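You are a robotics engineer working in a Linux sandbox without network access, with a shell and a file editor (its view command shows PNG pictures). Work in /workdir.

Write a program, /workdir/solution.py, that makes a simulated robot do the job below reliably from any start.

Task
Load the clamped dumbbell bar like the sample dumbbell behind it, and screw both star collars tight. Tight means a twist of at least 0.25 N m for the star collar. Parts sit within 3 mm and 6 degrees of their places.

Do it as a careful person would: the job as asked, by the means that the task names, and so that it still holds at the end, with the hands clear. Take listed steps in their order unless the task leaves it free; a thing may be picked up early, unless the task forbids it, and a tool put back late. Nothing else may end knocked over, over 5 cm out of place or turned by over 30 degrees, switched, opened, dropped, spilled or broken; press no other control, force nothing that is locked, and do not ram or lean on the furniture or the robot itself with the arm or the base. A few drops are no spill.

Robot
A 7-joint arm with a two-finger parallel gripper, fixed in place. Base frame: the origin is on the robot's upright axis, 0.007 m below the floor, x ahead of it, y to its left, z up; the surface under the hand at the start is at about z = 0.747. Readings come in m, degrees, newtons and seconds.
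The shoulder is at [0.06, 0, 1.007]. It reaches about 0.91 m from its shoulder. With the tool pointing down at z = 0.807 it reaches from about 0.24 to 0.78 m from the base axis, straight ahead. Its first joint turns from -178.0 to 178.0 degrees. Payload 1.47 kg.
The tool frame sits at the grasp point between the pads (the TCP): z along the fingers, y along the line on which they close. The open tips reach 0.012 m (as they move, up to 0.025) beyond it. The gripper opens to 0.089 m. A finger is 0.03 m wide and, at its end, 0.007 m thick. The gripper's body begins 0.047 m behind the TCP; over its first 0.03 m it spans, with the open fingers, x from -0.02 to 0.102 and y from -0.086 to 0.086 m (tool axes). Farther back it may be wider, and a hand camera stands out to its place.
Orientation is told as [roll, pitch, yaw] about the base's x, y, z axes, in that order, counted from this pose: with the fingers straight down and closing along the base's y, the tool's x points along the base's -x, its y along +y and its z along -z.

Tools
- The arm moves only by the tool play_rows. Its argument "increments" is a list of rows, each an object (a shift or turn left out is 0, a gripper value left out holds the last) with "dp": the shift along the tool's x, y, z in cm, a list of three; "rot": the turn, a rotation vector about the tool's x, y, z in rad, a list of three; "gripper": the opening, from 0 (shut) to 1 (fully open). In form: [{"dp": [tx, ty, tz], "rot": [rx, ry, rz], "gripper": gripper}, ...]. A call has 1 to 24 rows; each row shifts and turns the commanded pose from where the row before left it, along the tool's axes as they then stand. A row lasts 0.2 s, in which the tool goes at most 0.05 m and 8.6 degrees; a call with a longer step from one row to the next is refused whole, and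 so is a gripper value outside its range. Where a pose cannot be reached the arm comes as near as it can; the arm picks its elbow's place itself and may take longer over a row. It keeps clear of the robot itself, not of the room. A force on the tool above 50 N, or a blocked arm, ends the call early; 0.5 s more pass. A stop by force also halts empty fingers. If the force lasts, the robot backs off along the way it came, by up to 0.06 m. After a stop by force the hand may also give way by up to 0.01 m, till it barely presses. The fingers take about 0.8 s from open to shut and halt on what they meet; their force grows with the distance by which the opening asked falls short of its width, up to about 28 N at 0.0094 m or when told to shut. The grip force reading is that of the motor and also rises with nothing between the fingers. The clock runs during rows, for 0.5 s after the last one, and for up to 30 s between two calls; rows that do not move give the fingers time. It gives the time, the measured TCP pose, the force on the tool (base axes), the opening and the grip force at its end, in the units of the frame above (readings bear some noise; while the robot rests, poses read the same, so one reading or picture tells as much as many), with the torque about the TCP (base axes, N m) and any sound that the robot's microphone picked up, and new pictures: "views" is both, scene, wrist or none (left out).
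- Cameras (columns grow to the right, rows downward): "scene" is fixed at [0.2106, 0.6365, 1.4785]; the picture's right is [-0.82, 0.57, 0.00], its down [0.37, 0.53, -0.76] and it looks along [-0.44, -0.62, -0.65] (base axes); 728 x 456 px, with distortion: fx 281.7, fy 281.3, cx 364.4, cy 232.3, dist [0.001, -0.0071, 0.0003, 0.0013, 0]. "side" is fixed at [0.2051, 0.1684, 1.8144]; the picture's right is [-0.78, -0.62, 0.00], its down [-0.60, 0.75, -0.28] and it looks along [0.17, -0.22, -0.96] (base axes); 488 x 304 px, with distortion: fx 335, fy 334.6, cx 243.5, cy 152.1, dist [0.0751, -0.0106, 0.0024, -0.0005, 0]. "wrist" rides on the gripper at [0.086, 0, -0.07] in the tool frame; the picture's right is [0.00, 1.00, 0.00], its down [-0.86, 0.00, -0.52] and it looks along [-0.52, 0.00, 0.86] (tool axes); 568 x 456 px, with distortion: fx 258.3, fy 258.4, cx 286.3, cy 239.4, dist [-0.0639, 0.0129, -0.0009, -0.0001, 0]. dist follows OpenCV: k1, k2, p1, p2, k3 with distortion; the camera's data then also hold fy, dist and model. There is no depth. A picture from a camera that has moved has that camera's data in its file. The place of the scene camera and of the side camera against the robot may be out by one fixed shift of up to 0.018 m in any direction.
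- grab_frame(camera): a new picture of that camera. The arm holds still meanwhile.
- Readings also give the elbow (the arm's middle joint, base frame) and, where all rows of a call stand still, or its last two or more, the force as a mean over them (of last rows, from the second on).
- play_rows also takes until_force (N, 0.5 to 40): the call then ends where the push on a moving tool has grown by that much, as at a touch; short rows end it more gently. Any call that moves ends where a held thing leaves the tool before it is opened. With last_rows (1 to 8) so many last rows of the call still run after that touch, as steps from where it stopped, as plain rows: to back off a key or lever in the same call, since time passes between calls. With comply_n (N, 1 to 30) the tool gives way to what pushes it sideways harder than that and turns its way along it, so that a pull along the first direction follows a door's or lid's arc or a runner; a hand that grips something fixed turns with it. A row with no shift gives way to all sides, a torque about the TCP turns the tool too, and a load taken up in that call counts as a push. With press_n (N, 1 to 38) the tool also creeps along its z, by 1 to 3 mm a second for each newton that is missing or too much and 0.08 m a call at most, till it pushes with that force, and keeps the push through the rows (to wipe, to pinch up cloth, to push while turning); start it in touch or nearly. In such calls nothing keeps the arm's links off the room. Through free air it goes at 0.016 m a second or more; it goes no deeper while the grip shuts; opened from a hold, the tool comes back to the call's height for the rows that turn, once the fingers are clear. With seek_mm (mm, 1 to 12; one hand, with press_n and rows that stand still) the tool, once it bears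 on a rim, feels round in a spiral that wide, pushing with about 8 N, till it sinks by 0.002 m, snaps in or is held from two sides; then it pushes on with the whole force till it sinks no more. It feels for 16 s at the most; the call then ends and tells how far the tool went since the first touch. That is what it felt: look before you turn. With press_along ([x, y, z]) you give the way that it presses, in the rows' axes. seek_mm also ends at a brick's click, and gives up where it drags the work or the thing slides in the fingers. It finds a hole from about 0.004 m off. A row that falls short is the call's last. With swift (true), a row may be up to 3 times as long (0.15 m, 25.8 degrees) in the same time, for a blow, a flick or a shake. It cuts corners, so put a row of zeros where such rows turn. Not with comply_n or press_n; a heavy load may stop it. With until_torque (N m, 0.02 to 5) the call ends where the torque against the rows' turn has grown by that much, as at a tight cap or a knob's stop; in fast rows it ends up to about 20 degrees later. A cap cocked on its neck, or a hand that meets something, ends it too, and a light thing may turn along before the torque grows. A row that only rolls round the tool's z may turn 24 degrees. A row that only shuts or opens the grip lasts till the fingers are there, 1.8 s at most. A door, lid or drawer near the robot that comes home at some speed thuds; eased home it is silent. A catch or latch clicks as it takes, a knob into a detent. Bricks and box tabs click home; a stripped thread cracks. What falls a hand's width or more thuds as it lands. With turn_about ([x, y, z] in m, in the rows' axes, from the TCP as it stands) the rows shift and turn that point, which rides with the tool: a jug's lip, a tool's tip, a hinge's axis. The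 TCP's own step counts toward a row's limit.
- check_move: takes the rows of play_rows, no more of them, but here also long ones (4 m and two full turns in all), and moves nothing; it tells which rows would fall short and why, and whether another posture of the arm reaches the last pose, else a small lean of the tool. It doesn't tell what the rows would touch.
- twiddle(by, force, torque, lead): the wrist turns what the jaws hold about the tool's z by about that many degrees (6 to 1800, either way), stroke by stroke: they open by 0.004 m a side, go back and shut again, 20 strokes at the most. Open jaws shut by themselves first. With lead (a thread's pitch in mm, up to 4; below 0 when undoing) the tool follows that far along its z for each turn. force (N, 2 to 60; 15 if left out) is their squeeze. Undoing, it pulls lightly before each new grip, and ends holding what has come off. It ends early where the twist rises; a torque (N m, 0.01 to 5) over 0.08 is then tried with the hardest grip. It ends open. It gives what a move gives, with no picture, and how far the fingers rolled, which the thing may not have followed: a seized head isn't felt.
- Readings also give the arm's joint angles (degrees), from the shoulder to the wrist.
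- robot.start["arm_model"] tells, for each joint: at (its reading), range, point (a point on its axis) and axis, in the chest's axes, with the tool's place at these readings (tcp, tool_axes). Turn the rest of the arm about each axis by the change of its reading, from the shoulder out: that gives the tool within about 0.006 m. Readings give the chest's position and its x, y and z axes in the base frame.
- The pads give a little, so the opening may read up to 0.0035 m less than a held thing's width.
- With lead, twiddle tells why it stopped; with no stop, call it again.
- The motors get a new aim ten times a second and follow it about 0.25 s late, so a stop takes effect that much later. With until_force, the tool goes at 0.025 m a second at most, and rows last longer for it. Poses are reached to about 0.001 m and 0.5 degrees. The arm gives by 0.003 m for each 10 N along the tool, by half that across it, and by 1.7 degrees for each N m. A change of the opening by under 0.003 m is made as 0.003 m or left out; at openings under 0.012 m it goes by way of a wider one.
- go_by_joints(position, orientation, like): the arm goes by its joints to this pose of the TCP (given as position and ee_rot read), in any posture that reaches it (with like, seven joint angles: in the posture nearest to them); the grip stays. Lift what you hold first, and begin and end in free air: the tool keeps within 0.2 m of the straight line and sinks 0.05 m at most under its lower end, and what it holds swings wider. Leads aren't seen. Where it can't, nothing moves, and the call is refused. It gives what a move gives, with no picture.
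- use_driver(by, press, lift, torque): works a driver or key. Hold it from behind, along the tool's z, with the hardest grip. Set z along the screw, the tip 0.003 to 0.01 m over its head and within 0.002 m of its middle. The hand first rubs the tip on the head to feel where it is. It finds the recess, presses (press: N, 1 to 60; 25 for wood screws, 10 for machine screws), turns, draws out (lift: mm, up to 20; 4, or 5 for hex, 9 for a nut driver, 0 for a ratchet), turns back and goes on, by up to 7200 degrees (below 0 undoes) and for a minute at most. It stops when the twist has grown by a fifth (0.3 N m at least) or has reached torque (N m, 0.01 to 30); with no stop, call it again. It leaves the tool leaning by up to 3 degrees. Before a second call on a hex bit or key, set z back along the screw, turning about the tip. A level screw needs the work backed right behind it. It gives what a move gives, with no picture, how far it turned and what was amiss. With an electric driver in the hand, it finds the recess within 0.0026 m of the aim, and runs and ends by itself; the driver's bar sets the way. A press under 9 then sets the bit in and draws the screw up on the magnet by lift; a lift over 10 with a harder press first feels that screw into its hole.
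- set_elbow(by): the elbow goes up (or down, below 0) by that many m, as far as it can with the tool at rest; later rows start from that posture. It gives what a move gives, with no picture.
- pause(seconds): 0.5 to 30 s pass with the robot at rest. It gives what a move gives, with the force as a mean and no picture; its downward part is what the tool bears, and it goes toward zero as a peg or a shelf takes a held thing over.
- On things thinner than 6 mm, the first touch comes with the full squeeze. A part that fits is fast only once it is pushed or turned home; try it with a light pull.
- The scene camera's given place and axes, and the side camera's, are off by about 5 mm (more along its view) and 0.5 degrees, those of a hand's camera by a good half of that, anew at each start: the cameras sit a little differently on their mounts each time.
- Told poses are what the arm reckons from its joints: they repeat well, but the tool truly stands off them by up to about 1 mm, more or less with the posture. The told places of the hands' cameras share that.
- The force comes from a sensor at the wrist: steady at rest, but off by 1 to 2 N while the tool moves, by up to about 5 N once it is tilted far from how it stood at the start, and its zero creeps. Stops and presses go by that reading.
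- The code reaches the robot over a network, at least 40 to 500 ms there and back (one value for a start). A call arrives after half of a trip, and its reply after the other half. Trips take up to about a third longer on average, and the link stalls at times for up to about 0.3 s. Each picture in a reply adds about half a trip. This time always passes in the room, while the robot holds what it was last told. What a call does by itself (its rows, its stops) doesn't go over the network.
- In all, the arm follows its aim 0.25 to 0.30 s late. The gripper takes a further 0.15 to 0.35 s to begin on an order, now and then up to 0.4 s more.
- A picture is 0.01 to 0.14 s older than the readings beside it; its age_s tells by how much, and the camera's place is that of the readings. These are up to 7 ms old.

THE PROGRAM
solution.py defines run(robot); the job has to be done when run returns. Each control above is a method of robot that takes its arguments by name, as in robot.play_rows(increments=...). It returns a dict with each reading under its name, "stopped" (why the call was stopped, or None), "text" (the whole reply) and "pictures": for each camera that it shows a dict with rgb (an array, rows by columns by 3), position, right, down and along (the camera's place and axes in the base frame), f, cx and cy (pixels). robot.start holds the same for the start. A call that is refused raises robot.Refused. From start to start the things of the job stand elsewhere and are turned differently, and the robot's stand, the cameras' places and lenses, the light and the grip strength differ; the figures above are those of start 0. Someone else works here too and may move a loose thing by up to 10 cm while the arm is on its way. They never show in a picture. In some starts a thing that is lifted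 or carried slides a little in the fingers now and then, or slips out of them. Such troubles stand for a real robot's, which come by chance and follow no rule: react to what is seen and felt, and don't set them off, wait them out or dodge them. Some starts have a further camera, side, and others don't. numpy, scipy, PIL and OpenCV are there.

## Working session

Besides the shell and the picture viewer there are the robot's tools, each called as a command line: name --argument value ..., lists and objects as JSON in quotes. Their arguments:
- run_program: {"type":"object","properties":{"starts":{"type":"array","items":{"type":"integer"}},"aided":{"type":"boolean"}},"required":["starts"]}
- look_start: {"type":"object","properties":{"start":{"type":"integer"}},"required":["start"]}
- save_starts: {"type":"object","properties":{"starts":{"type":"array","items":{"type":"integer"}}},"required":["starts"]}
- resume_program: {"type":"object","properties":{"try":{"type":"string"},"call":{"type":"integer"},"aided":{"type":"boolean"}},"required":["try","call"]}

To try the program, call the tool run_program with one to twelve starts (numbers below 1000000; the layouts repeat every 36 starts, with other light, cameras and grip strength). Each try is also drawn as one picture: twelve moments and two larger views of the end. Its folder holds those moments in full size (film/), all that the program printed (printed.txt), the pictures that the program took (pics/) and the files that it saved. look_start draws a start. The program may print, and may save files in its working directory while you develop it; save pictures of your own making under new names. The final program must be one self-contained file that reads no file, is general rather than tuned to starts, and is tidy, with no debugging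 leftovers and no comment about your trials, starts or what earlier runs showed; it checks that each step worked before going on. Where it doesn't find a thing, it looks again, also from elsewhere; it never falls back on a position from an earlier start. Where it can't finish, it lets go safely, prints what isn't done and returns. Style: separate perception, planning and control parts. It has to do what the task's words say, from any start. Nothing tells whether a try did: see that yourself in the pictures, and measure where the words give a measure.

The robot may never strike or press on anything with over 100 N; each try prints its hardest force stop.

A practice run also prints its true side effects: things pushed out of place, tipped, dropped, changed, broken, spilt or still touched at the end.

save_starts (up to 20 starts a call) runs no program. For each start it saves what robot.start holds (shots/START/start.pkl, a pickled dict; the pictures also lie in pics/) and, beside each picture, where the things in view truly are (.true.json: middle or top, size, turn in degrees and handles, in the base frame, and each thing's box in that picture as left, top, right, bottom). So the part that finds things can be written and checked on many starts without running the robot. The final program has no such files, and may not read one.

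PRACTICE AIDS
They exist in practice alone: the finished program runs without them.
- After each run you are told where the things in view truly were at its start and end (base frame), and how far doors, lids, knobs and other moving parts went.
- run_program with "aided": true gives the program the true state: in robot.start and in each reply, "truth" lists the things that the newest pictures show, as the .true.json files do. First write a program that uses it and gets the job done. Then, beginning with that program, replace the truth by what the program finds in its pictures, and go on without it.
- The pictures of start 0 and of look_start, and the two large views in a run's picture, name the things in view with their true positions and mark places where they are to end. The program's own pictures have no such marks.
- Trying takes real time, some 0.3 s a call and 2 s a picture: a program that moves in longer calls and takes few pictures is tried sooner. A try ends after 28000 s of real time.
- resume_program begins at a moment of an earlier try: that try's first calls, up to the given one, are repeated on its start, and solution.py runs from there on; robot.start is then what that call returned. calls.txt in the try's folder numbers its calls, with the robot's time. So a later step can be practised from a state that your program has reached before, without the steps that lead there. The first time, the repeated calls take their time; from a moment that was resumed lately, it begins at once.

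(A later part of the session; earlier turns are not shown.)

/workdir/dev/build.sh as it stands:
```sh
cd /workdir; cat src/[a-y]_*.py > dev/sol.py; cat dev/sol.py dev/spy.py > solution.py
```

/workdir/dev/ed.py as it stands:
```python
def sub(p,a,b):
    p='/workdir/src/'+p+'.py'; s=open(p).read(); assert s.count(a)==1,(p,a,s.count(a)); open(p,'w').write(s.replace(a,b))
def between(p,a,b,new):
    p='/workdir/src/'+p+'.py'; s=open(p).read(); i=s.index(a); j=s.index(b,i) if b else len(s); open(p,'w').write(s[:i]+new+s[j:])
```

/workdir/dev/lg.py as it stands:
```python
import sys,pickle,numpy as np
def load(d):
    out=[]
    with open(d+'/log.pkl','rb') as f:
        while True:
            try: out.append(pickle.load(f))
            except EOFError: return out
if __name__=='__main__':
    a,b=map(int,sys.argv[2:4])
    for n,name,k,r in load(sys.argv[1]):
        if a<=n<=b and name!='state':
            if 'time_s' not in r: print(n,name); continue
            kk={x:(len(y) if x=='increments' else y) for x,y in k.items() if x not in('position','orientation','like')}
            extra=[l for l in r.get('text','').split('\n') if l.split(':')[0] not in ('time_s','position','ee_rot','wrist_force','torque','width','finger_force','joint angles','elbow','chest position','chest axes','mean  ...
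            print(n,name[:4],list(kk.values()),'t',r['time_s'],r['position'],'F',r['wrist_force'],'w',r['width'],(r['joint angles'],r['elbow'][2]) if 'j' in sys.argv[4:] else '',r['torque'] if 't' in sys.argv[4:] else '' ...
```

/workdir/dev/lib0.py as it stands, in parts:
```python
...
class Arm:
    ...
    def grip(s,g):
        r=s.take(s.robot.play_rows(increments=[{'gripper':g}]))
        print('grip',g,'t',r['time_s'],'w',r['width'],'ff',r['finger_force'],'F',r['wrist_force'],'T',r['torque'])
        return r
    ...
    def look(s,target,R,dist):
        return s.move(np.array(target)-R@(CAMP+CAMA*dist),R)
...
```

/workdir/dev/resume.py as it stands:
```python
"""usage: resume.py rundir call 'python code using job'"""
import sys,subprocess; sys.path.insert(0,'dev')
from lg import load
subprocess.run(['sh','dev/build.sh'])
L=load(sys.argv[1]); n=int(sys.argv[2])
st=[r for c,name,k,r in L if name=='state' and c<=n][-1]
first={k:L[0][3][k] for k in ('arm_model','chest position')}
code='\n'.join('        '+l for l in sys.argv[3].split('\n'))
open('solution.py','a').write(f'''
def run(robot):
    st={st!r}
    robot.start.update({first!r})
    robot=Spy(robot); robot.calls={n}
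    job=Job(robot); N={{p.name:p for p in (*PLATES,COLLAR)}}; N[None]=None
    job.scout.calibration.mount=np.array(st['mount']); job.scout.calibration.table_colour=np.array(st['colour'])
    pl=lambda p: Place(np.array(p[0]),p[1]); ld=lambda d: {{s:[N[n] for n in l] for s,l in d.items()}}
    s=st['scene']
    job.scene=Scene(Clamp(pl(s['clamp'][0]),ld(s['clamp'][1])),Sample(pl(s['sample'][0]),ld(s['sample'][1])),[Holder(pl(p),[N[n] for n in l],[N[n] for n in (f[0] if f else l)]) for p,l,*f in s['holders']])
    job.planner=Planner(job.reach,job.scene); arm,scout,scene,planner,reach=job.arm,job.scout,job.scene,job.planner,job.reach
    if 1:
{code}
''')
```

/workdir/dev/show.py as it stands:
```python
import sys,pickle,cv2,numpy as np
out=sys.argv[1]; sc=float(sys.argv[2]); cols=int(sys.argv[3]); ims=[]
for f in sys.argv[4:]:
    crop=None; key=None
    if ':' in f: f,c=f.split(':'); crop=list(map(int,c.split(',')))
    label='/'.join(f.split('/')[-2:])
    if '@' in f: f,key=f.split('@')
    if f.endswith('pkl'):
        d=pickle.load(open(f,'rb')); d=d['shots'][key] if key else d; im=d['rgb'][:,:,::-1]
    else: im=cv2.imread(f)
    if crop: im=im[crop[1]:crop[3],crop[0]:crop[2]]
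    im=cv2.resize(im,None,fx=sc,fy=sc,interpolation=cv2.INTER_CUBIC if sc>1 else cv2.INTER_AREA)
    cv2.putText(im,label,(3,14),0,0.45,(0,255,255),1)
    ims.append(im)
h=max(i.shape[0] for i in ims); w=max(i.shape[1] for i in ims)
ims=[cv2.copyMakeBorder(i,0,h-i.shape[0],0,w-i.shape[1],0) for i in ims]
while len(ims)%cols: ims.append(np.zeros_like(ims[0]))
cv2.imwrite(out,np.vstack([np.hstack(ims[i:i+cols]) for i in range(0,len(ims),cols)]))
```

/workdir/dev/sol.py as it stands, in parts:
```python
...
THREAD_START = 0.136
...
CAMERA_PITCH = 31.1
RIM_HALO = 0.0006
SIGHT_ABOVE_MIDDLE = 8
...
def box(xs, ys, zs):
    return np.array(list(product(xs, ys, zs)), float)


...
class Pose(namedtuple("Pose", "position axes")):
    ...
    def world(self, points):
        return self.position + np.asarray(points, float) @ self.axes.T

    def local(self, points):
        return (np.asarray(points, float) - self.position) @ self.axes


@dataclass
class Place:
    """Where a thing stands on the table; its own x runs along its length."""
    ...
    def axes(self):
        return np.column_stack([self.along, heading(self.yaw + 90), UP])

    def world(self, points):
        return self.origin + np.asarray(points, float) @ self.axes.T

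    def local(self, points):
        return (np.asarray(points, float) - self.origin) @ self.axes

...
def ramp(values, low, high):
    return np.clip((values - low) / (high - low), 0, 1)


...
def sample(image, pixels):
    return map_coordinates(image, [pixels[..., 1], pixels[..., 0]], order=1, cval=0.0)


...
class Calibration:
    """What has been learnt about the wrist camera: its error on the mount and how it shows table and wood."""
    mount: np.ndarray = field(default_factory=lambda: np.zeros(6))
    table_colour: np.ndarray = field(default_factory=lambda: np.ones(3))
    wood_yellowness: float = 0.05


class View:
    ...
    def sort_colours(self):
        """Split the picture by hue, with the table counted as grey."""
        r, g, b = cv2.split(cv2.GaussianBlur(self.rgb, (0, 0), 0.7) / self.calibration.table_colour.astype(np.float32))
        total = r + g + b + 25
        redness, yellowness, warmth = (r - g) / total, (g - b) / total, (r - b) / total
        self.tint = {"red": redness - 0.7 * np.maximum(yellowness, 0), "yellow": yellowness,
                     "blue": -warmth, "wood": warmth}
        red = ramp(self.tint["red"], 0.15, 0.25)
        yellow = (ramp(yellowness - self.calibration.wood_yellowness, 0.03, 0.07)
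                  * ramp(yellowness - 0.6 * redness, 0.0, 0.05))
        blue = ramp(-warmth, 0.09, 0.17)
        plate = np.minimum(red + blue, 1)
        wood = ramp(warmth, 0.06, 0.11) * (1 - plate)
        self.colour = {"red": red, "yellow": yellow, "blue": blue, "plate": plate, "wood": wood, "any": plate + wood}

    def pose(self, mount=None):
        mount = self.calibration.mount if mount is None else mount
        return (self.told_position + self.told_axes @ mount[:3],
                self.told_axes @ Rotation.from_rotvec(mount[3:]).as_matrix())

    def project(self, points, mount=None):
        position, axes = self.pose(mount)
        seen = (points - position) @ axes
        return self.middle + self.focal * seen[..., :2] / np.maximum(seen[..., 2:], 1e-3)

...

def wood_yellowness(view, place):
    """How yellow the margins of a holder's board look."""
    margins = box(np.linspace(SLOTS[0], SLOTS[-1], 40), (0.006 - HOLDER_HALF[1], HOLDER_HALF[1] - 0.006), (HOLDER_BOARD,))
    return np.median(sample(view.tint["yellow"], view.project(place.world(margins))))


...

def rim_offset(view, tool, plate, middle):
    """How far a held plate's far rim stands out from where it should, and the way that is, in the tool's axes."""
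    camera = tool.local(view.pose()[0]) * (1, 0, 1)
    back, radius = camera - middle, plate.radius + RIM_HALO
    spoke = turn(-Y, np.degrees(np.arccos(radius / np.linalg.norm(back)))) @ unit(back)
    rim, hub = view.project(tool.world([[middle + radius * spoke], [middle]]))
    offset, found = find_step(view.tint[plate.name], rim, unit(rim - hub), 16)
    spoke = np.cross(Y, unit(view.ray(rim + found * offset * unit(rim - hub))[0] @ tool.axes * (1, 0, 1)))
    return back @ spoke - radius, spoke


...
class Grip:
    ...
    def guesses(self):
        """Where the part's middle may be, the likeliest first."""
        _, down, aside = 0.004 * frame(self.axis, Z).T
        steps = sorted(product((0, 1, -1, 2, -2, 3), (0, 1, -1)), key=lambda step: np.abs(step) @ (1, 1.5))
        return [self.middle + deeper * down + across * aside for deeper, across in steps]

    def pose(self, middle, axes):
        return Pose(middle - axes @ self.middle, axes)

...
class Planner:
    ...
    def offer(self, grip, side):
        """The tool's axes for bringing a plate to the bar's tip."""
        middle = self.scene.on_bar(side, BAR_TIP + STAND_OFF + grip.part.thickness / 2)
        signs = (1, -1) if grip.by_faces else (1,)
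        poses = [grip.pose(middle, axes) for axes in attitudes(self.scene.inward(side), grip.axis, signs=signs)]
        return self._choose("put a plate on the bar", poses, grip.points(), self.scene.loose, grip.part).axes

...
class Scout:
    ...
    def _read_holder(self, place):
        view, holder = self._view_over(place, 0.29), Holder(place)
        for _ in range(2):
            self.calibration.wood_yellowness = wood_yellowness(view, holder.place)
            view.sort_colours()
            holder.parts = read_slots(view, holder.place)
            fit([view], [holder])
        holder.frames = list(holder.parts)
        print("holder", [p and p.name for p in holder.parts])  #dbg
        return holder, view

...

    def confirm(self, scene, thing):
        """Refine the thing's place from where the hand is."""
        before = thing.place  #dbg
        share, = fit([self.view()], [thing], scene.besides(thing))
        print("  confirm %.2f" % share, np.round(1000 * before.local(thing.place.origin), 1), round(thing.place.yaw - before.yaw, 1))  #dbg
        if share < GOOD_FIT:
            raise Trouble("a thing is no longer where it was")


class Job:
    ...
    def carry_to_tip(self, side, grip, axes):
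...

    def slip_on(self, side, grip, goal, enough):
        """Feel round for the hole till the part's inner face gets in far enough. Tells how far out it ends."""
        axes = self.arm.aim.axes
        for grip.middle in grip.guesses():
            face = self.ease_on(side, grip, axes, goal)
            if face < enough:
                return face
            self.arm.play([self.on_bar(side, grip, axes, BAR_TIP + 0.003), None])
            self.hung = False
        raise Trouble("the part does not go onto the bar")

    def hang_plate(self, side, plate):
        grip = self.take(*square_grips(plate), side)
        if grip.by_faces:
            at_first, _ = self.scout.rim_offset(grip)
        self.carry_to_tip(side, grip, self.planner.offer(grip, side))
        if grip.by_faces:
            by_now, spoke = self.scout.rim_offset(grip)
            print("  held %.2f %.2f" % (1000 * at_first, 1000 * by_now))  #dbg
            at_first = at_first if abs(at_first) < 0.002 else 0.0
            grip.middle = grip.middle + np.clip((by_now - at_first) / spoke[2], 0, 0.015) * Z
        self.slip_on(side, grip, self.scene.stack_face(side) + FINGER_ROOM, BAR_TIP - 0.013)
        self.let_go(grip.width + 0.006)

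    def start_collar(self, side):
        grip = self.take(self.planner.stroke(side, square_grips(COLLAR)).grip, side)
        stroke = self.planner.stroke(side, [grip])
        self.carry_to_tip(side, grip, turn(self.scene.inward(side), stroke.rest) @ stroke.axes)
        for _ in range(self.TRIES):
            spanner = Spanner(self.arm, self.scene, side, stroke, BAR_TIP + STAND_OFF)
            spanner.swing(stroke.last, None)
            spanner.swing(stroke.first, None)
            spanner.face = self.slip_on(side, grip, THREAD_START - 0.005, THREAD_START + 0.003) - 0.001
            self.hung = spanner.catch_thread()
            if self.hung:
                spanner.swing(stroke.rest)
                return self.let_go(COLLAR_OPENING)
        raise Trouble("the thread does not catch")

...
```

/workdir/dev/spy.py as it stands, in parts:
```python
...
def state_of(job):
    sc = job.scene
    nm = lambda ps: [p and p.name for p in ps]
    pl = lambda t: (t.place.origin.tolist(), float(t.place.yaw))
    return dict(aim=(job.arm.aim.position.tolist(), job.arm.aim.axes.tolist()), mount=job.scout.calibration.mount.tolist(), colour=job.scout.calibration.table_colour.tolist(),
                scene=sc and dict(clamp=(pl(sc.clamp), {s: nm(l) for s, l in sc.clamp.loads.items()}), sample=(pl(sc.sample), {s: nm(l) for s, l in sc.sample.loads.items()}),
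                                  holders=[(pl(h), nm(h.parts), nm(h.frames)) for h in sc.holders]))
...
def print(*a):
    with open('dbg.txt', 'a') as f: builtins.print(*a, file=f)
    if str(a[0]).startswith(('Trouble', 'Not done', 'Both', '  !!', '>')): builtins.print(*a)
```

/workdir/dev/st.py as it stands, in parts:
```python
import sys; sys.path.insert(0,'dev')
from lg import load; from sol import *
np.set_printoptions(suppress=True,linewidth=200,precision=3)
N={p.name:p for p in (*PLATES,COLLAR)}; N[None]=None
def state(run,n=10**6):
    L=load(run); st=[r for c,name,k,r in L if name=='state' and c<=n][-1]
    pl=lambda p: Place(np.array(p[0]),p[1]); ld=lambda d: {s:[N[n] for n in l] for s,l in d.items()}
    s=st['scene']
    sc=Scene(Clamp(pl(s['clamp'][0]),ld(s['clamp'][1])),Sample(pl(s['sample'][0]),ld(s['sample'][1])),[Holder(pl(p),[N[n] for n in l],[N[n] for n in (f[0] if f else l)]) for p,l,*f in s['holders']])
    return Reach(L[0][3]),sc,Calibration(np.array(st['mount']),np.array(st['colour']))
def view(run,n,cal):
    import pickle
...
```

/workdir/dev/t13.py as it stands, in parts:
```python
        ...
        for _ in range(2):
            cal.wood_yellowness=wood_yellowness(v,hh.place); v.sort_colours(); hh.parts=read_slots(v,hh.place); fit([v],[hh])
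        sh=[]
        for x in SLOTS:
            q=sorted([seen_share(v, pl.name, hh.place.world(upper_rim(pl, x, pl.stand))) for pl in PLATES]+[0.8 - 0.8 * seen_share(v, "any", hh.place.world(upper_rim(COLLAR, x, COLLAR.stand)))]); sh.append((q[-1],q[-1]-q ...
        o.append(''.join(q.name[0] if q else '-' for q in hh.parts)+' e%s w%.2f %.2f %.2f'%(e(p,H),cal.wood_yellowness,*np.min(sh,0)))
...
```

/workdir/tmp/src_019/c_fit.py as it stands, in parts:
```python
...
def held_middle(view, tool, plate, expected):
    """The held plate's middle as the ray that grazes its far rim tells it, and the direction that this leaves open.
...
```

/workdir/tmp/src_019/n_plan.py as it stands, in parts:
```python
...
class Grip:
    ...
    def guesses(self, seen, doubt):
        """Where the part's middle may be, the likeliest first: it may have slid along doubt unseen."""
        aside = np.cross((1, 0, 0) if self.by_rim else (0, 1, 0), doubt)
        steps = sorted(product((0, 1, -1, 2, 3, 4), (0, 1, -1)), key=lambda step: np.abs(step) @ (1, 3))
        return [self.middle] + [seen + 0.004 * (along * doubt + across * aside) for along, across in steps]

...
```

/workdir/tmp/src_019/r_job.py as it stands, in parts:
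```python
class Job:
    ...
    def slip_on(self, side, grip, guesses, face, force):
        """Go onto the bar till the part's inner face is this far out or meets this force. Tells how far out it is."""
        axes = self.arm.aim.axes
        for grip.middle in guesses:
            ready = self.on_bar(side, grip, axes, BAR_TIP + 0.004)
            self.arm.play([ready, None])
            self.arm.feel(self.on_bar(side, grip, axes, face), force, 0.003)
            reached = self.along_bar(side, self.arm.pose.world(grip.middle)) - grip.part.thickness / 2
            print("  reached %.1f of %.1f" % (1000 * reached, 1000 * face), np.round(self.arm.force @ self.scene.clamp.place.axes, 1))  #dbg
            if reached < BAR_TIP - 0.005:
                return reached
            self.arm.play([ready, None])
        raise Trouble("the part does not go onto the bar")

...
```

```bash
cd /workdir && dev/py - <<'EOF'
from ed import *
between('c_fit','def rim_offset','@dataclass\nclass Scene','''def held_middle(view, tool, plate):
    """Where a plate has slid to in the fingers, in the tool's axes. Seen edge on, it is smooth between sharp ends."""
    camera, angles = tool.local(view.pose()[0]) * (1, 0, 1), np.radians(np.arange(-70, 0, 0.1))
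    fan = camera + 0.14 * (np.outer(np.sin(angles), X) + np.outer(np.cos(angles), Z))
    pixels = view.project(tool.world([fan + aside * Y for aside in np.linspace(-0.002, 0.002, 5)]))
    logs = np.log([sample(channel, pixels).mean(0) + 40 for channel in cv2.split(view.rgb)])
    sharpness = np.tanh(np.linalg.norm(np.roll(logs, 3, 1) - np.roll(logs, -3, 1), axis=0) / 0.3)
    slides = box(np.linspace(-0.005, 0.005, 41), (0,), np.linspace(-0.006, 0.016, 89))
    sights = plate.reach * Z + slides - camera
    bearings = np.arctan2(sights[:, 0], sights[:, 2])
    spreads = np.arcsin((plate.radius + RIM_HALO) / np.linalg.norm(sights, axis=1))
    scores = -(slides[:, 0] / 0.005) ** 2 - 5 * np.abs(slides[:, 2])
    for end in (-1, 1):
        edge, *inside = (np.interp(bearings + end * (spreads - np.radians(inset)), angles, sharpness)
                         for inset in (0, *np.arange(1.2, 4, 0.3)))
        scores += edge - 0.7 * np.max(inside, axis=0)
    return plate.reach * Z + slides[scores.argmax()]


''')
sub('a_head','RIM_HALO = 0.0006','RIM_HALO = 0.0007')
between('q_scout','    def rim_offset','    def confirm','''    def held_middle(self, plate):
        return held_middle(self.view(), self.arm.pose, plate)

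''')
between('r_job','        if grip.by_faces:\n            at_first','        self.slip_on(side, grip, self.scene.stack','''        self.carry_to_tip(side, grip, self.planner.offer(grip, side))
        seen = [self.scout.held_middle(plate)] if grip.by_faces else []
''')
sub('r_job','self.slip_on(side, grip, self.scene.stack_face','self.slip_on(side, grip, seen + grip.guesses(), self.scene.stack_face')
sub('r_job','def slip_on(self, side, grip, goal, enough):','def slip_on(self, side, grip, guesses, goal, enough):')
sub('r_job','for grip.middle in grip.guesses():','for grip.middle in guesses:')
sub('r_job','''            spanner.face = self.slip_on(side, grip, THREAD_START - 0.005, THREAD_START + 0.003) - 0.001''','''            spanner.face = self.slip_on(side, grip, grip.guesses(), THREAD_START - 0.005, THREAD_START + 0.003) - 0.001''')
sub('n_plan','np.abs(step) @ (1, 1.5)','np.abs(step) @ (1, 3)')
sub('n_plan','(0, 1, -1, 2, -2, 3)','(0, 1, -1, 2, -2, 3)')
sub('b_percept','wood_yellowness: float = 0.05','wood_hue: float = 33.0')
between('b_percept','        yellow = (ramp','        blue = ramp','''        self.hue = np.degrees(np.arctan2(yellowness, redness))
        yellow = ramp(yellowness, 0.08, 0.13) * ramp(self.hue - self.calibration.wood_hue, 7, 12)
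''')
sub('c_fit','def wood_yellowness','def wood_hue'); sub('c_fit',"How yellow the margins of a holder's board look.","The hue of the margins of a holder's board.")
sub('c_fit','sample(view.tint["yellow"], view.project(place.world(margins)))','sample(view.hue, view.project(place.world(margins)))')
sub('q_scout','wood_yellowness = wood_yellowness','wood_hue = wood_hue')
EOF
sed -i 's/wood_yellowness/wood_hue/g; s/0.8 - 0.8/0.5 - 0.5/' dev/t13.py
sed -i "s/colour=job.scout.calibration.table_colour.tolist(),/& hue=float(job.scout.calibration.wood_hue),/" dev/spy.py
sed -i "s/job.scout.calibration.table_colour=np.array(st\['colour'\])/&; job.scout.calibration.wood_hue=st.get('hue',35)/" dev/resume.py
sed -i "s/np.array(st\['colour'\]))/np.array(st['colour']),st.get('hue',35))/" dev/st.py
sh dev/build.sh;  dev/py dev/t13.py runs/022_start9[24] runs/019_start{78,81,72} runs/022_start86; for s in 83 95; do grep -A30 "putting on a collar" runs/022_start$s/dbg.txt | grep -v again | tail -22 | cut -c1-130; done
```

```text
92 e12 y0 rrbby rrbby e0 yrbcrb e2 w46.24 0.50 0.50 byrcbr e5 w45.23 0.42 0.42
94 e17 y0 rrbby rrbby e0 yrbcrb e2 w34.98 0.49 0.36 byrcbr e1 w34.50 0.49 0.49
78 e6 y-5 rrbby rrbby rrbby e0 yrbcrb e2 w49.16 0.50 0.50 byrcbr e3 w49.20 0.50 0.50
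81 e3 y5 rrbby rrbby e0 byrcbr e4 w40.45 0.50 0.50 yrbcrb e2 w40.96 0.50 0.50
72 e7 y6 rrbby rrbby rrbby e0 byrcbr e5 w30.26 0.45 0.45 yrbcrb e4 w30.85 0.50 0.50
86 e12 y0 rrbby rrbby e0 yrbcrb e1 w19.01 0.50 0.50 byrcbr e2 w18.50 0.48 0.48
  confirm 0.81 [0.1 0.3 0. ] -0.1
  took w=49.9 [ 0.14 -0.31 -1.09]
  !! call 182 t 382.1 stopped in row 14: the held thing left the tool; the commanded pose is now the measured one {'heard': 'thud'
Trouble in putting on a collar part: the part has slipped out of the fingers.
== t=385 call 184 putting on a collar part (1,)
  stray collar [0.452 0.534 0.596 0.597] [0.2187 0.1768 0.7792] [0.5709 0.821  0.    ]
  stray collar [0.407 0.654 0.665 0.678] [0.2088 0.1863 0.7792] [0.8137 0.5813 0.    ]
Trouble in putting on a collar part: the fingers closed to 0 mm.
== t=446 call 215 putting on a collar part (1,)
  stray collar [0.552 0.575 0.626 0.787] [ 0.0869 -0.0323  0.7983] [-0.7846  0.6041 -0.1398]
  stray collar [0.508 0.866 0.874 0.883] [0.6543 0.6266 0.7792] [-0.7871  0.6168  0.    ]
  stray collar [0.419 0.517 0.546 0.562] [0.7297 0.6605 0.7792] [0.6433 0.7656 0.    ]
Trouble in putting on a collar part: there is no room to take up the fallen collar part.
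== t=516 call 249 putting on a collar part (1,)
  stray collar [0.548 0.592 0.6   0.631] [ 0.0797 -0.0392  0.7792] [-0.8332  0.553   0.    ]
  stray collar [0.356 0.413 0.405 0.414] [0.1228 0.0103 0.7712] [0.9811 0.1933 0.    ]
  stray collar [0.424 0.571 0.561 0.571] [-0.032   0.378   0.7712] [0.6888 0.725  0.    ]
  stray collar [0.337 0.347 0.323 0.35 ] [-0.0047  0.34    0.7522] [0. 0. 1.]
  stray collar [0.534 0.481 0.601 0.664] [0.2547 0.0608 0.7768] [-0.9487  0.2864  0.1339]
  stray collar [0.42  0.362 0.362 0.441] [0.1921 0.1172 0.7522] [0. 0. 1.]
Trouble in putting on a collar part: the fallen collar part is not to be seen.
Not done: the job stopped at putting on a collar part.
== t=653 call 291 putting on a blue part (1,)
  confirm 0.93 [0.  0.1 0. ] 0.0
  took w=8.7 [-0.26  0.13 -2.28]
--
== t=781 call 346 putting on a collar part (1,)
  confirm 0.84 [ 0.6 -0.2  0. ] -0.0
  !! call 357 t 807.1 stopped in row 11: the held thing left the tool; the commanded pose is now the measured one {}
Trouble in putting on a collar part: the part has slipped out of the fingers.
== t=810 call 359 putting on a collar part (1,)
  stray collar [0.632 0.758 0.753 0.761] [0.4559 0.1479 0.7684] [0.5019 0.8649 0.    ]
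  stray collar [0.646 0.68  0.745 0.751] [0.4718 0.1401 0.7764] [-0.4012  0.916   0.    ]
  took w=50.5 [-0.38  0.38 -1.17]
Trouble in putting on a collar part: the hand met something on its way down.
== t=910 call 400 putting on a collar part (1,)
  stray collar [0.776 0.827 0.812 0.828] [0.4735 0.1479 0.7684] [-0.772   0.6356  0.    ]
  stray collar [0.669 0.661 0.674 0.772] [0.4643 0.153  0.7698] [0.7308 0.6049 0.3162]
Trouble in putting on a collar part: the hand met something on its way down.
== t=977 call 428 putting on a collar part (1,)
  stray collar [0.758 0.822 0.806 0.822] [0.4742 0.1432 0.7684] [-0.7704  0.6375  0.    ]
  stray collar [0.677 0.677 0.711 0.725] [0.4541 0.1554 0.7764] [0.9206 0.3906 0.    ]
Trouble in putting on a collar part: the hand met something on its way down.
Not done: the job stopped at putting on a collar part.
```

```bash
cd /workdir && python dev/lg.py runs/022_start83 176 183 | cut -c1-150; python dev/lg.py runs/022_start95 353 358 | cut -c1-150;  python dev/lg.py runs/022_start95 384 399 | cut -c1-170; dev/py - <<'EOF'
from lg import load
for R,a,b in(('83',183,250),('95',358,460)):
    last=None
    for n,name,k,r in load('runs/022_start'+R):
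        if name=='grab_frame' and a<n<b:
            t=[(t['centre'],t['yaw'],t.get('tilt')) for t in r['truth'] if 'collar' in t['name'] and t['centre'][1]<0.22]
            print(n,t if t!=last and t else '',end=' '); last=t or last
    print()
EOF
```

```text
176 play [5] t 365.5 [0.3987, 0.1943, 0.9273] F [0.4, -0.3, 0.3] w 0.0627   
177 play [24, 6] t 370.9 [0.3985, 0.1939, 0.8099] F [0.3, -0.2, 0.1] w 0.0627   
178 play [5, 6] t 372.6 [0.3983, 0.1939, 0.7853] F [0.2, -0.1, 0.2] w 0.0627   
179 play [1] t 373.4 [0.3984, 0.1939, 0.7856] F [0.5, -0.2, 0.4] w 0.0627   
180 play [1] t 375.3 [0.3985, 0.194, 0.7857] F [0.5, -0.1, 0.3] w 0.0499   
181 play [13] t 378.8 [0.3989, 0.1944, 0.9373] F [0.2, -0.1, -1.3] w 0.0499   
182 play [24] t 382.1 [0.3392, 0.4035, 0.9368] F [0.3, -0.5, 0.0] w 0.0   ['heard: thud', 'stopped in row 14: the held thing left the tool; the comman
183 play [1] t 383.4 [0.3395, 0.4034, 0.9372] F [0.6, -0.5, 0.1] w 0.0061   
353 play [24, 6] t 799.7 [0.44, 0.1578, 0.8064] F [0.1, 0.5, 0.2] w 0.0631   ['stops so far: 1, the hardest at 50 N']
354 play [5, 6] t 801.4 [0.4399, 0.1576, 0.7821] F [0.1, 0.5, 0.1] w 0.0631   ['stops so far: 1, the hardest at 50 N']
355 play [1] t 802.3 [0.4398, 0.1575, 0.7821] F [0.0, 0.2, 0.1] w 0.0631   ['stops so far: 1, the hardest at 50 N']
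356 play [1] t 804.3 [0.4397, 0.1575, 0.7821] F [-0.1, 0.4, 0.2] w 0.0502   ['stops so far: 1, the hardest at 50 N']
357 play [13] t 807.1 [0.4392, 0.1573, 0.9346] F [-0.1, 0.3, -0.4] w 0.0384   ['stops so far: 1, the hardest at 50 N', 'stopped in row 11: the held th
358 play [1] t 808.6 [0.4395, 0.1574, 0.9347] F [-0.1, 0.4, -0.1] w 0.0448   ['stops so far: 1, the hardest at 50 N']
384 play [24, 6] t 868.4 [0.4687, 0.1475, 0.8068] F [0.0, 0.2, 0.2] w 0.0627   ['stops so far: 1, the hardest at 50 N']
385 play [5, 6] t 870.1 [0.4685, 0.1473, 0.7821] F [-0.3, 0.3, 0.1] w 0.0627   ['stops so far: 1, the hardest at 50 N']
386 play [1] t 871.0 [0.4685, 0.1473, 0.7822] F [-0.1, 0.2, 0.0] w 0.0627   ['stops so far: 1, the hardest at 50 N']
387 play [1] t 873.0 [0.4686, 0.1478, 0.7834] F [-0.7, 0.1, 2.6] w 0.0505   ['stops so far: 1, the hardest at 50 N']
388 play [13] t 876.5 [0.4686, 0.1473, 0.9346] F [-0.1, 0.5, -1.6] w 0.0505   ['stops so far: 1, the hardest at 50 N']
389 play [15] t 880.1 [0.3385, 0.4783, 0.9357] F [0.0, 0.3, -1.3] w 0.0502   ['stops so far: 1, the hardest at 50 N']
390 go_b [] t 881.3 [0.3385, 0.4783, 0.9357] F [0.0, 0.5, -1.6] w 0.0502   ['stops so far: 1, the hardest at 50 N']
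391 play [3] t 882.5 [0.3382, 0.4783, 0.936] F [0.0, 0.5, -1.3] w 0.0502   ['stops so far: 1, the hardest at 50 N']
392 play [19, 6] t 886.4 [0.3385, 0.4792, 0.871] F [-0.5, 0.3, 0.0] w 0.0502   ['stops so far: 1, the hardest at 50 N', "stopped in row 16: the force on the tool changed 
393 play [13, 12] t 889.6 [0.3381, 0.4783, 0.936] F [-0.1, 0.5, -1.5] w 0.0502   ['stops so far: 1, the hardest at 50 N']
394 play [15] t 893.3 [0.4683, 0.1467, 0.9365] F [-0.2, 0.6, -1.5] w 0.0502   ['stops so far: 1, the hardest at 50 N']
395 go_b [] t 894.5 [0.4682, 0.1467, 0.936] F [-0.2, 0.5, -1.5] w 0.0502   ['stops so far: 1, the hardest at 50 N']
396 play [3] t 895.8 [0.4682, 0.1469, 0.9361] F [-0.2, 0.2, -1.3] w 0.0502   ['stops so far: 1, the hardest at 50 N']
397 play [24, 5] t 901.3 [0.4687, 0.1475, 0.8634] F [-0.1, 0.3, -1.3] w 0.0502   ['stops so far: 1, the hardest at 50 N']
398 play [24, 5] t 906.9 [0.4687, 0.1474, 0.7963] F [-1.0, 0.4, 1.0] w 0.0502   ['stops so far: 1, the hardest at 50 N', "stopped in row 24: the force on the tool changed
399 play [1] t 908.2 [0.4688, 0.1474, 0.7963] F [-0.1, 0.3, 0.4] w 0.0566   ['stops so far: 1, the hardest at 50 N']
188 [([0.033, 0.099, 0.765], -155.0, 90)] 190  194  196  198  200  202  206  217  219  223  225  229  235  239  241  245  247  
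361 [([0.462, 0.148, 0.77], 172.0, 172)] 363  367  371  375  377  379  381  402 [([0.468, 0.15, 0.77], 173.0, 180)] 404  408  412  416  418  420  422  431  433  437  441  445  447  449  451  
```

```bash
cd /workdir && python dev/show.py tmp/a.png 1.3 3 runs/022_start95/v{375,377,379,381}.pkl:134,90,434,310 runs/022_start83/v188.pkl:0,236,300,456 runs/022_start83/v188.pkl:268,236,568,456; python dev/show.py tmp/b.png 0.7 3 runs/022_start83/v{196,198,202}.pkl; python -c "
import cv2,numpy as np
a,b=cv2.imread('tmp/a.png'),cv2.imread('tmp/b.png'); w=min(a.shape[1],b.shape[1]); cv2.imwrite('tmp/a.png',np.vstack([a[:,:w],b[:,:w]]))"; for s in 92 93 95; do python dev/lg.py runs/022_start$s 0 999 | grep -B1 -m1 "hardest" | cut -c1-330; done
```

```text
190 play [16, 4.2] t 410.3 [0.5051, 0.2658, 0.8446] F [-1.5, 1.3, -3.5] w 0.05   ["stopped in row 12: the force on the tool changed by as much as was asked; the commanded pose now lies on the row's line, as far along as the tool got"]
191 play [6, 4.2] t 411.3 [0.5066, 0.2643, 0.8442] F [2.4, 1.7, -5.2] w 0.05   ['stops so far: 1, the hardest at 50 N', 'stopped in row 2: the force on the tool passed its limit at 50 N (the readings are from after the stop); the commanded pose is now the measured one']
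368 play [2] t 915.2 [0.5382, 0.4432, 0.8436] F [-0.2, -0.9, -1.1] w 0.05   
369 play [16, 4.2] t 918.3 [0.5312, 0.4492, 0.8413] F [0.2, 1.4, -2.6] w 0.0496   ['stops so far: 1, the hardest at 50 N', 'stopped in row 12: the force on the tool passed its limit at 50 N (the readings are from after the stop); the commanded pose is now the measured one']
184 play [2] t 408.5 [0.5374, 0.2142, 0.8421] F [1.4, 0.6, -1.0] w 0.0502   
185 play [16, 4.2] t 411.5 [0.5314, 0.2216, 0.8406] F [1.5, 0.8, -1.2] w 0.0502   ['stops so far: 1, the hardest at 50 N', 'stopped in row 13: the force on the tool passed its limit at 50 N (the readings are from after the stop); the commanded pose is now the measured one']Traceback (most recent call last):
  File "/workdir/dev/lg.py", line 15, in <module>
    print(n,name[:4],list(kk.values()),'t',r['time_s'],r['position'],'F',r['wrist_force'],'w',r['width'],(r['joint angles'],r['elbow'][2]) if 'j' in sys.argv[4:] else '',r['torque'] if 't' in sys.argv[4:] else '',[e[:200] for e in extra] or '')
    ~~~~~^^^^^^^^^^^^^^^^^^^^^^^^^^^^^^^^^^^^^^^^^^^^^^^^^^^^^^^^^^^^^^^^^^^^^^^^^^^^^^^^^^^^^^^^^^^^^^^^^^^^^^^^^^^^^^^^^^^^^^^^^^^^^^^^^^^^^^^^^^^^^^^^^^^^^^^^^^^^^^^^^^^^^^^^^^^^^^^^^^^^^^^^^^^^^^^^^^^^^^^^^^^^^^^^^^^^^^^^^^^^^^^^^^^^^^^^^^^
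BrokenPipeError: [Errno 32] Broken pipe
Traceback (most recent call last):
  File "/workdir/dev/lg.py", line 15, in <module>
    print(n,name[:4],list(kk.values()),'t',r['time_s'],r['position'],'F',r['wrist_force'],'w',r['width'],(r['joint angles'],r['elbow'][2]) if 'j' in sys.argv[4:] else '',r['torque'] if 't' in sys.argv[4:] else '',[e[:200] for e in extra] or '')
    ~~~~~^^^^^^^^^^^^^^^^^^^^^^^^^^^^^^^^^^^^^^^^^^^^^^^^^^^^^^^^^^^^^^^^^^^^^^^^^^^^^^^^^^^^^^^^^^^^^^^^^^^^^^^^^^^^^^^^^^^^^^^^^^^^^^^^^^^^^^^^^^^^^^^^^^^^^^^^^^^^^^^^^^^^^^^^^^^^^^^^^^^^^^^^^^^^^^^^^^^^^^^^^^^^^^^^^^^^^^^^^^^^^^^^^^^^^^^^^^^
BrokenPipeError: [Errno 32] Broken pipe
Traceback (most recent call last):
  File "/workdir/dev/lg.py", line 15, in <module>
    print(n,name[:4],list(kk.values()),'t',r['time_s'],r['position'],'F',r['wrist_force'],'w',r['width'],(r['joint angles'],r['elbow'][2]) if 'j' in sys.argv[4:] else '',r['torque'] if 't' in sys.argv[4:] else '',[e[:200] for e in extra] or '')
    ~~~~~^^^^^^^^^^^^^^^^^^^^^^^^^^^^^^^^^^^^^^^^^^^^^^^^^^^^^^^^^^^^^^^^^^^^^^^^^^^^^^^^^^^^^^^^^^^^^^^^^^^^^^^^^^^^^^^^^^^^^^^^^^^^^^^^^^^^^^^^^^^^^^^^^^^^^^^^^^^^^^^^^^^^^^^^^^^^^^^^^^^^^^^^^^^^^^^^^^^^^^^^^^^^^^^^^^^^^^^^^^^^^^^^^^^^^^^^^^^
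BrokenPipeError: [Errno 32] Broken pipe
```

View /workdir/tmp/a.png

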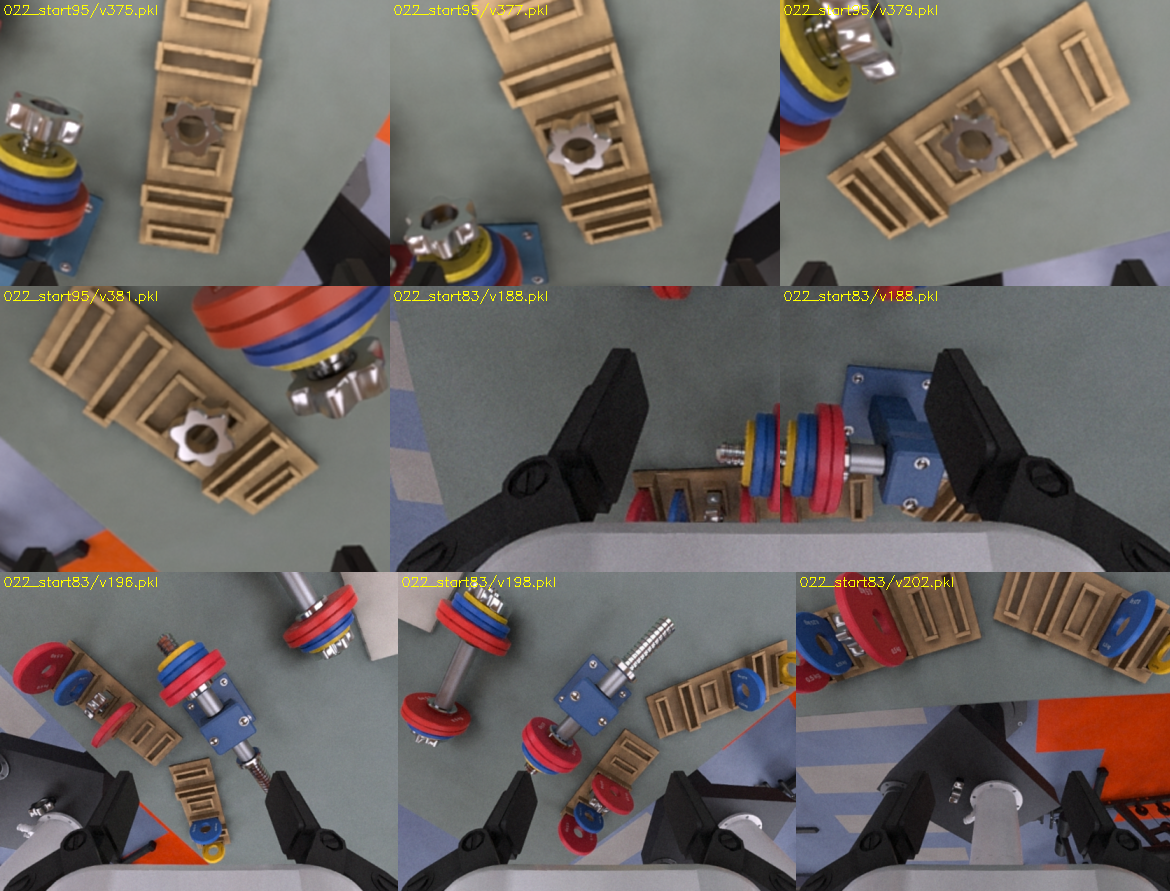

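```bash
cd /workdir
dev/py - <<'EOF'
from st import *
ims=[]
for R,n0,ns,c in (('runs/022_start95',382,(377,381),(0.462,0.148,0.779)),('runs/021_start80',0,(116,118,122),(0.4566,0.399,0.7512))):
    reach,sc,cal=state(R,n0) if n0 else state('runs/019_start80',47)
    for n in ns:
        v=view(R,n,cal); s=np.arange(-120,120)*0.0003
        P=np.array(c)+box(s,s,(0,)).reshape(240,240,3)
        im=cv2.remap(v.rgb,v.project(P).astype(np.float32),None,cv2.INTER_CUBIC).clip(0,255).astype(np.uint8)[:,:,::-1].copy()
        for r in(13,21,28): cv2.circle(im,(120,120),int(r/.3),(0,255,0))
        ims.append(im)
cv2.imwrite('tmp/a.png',np.hstack(ims))
EOF
```

```text
(no output)
```

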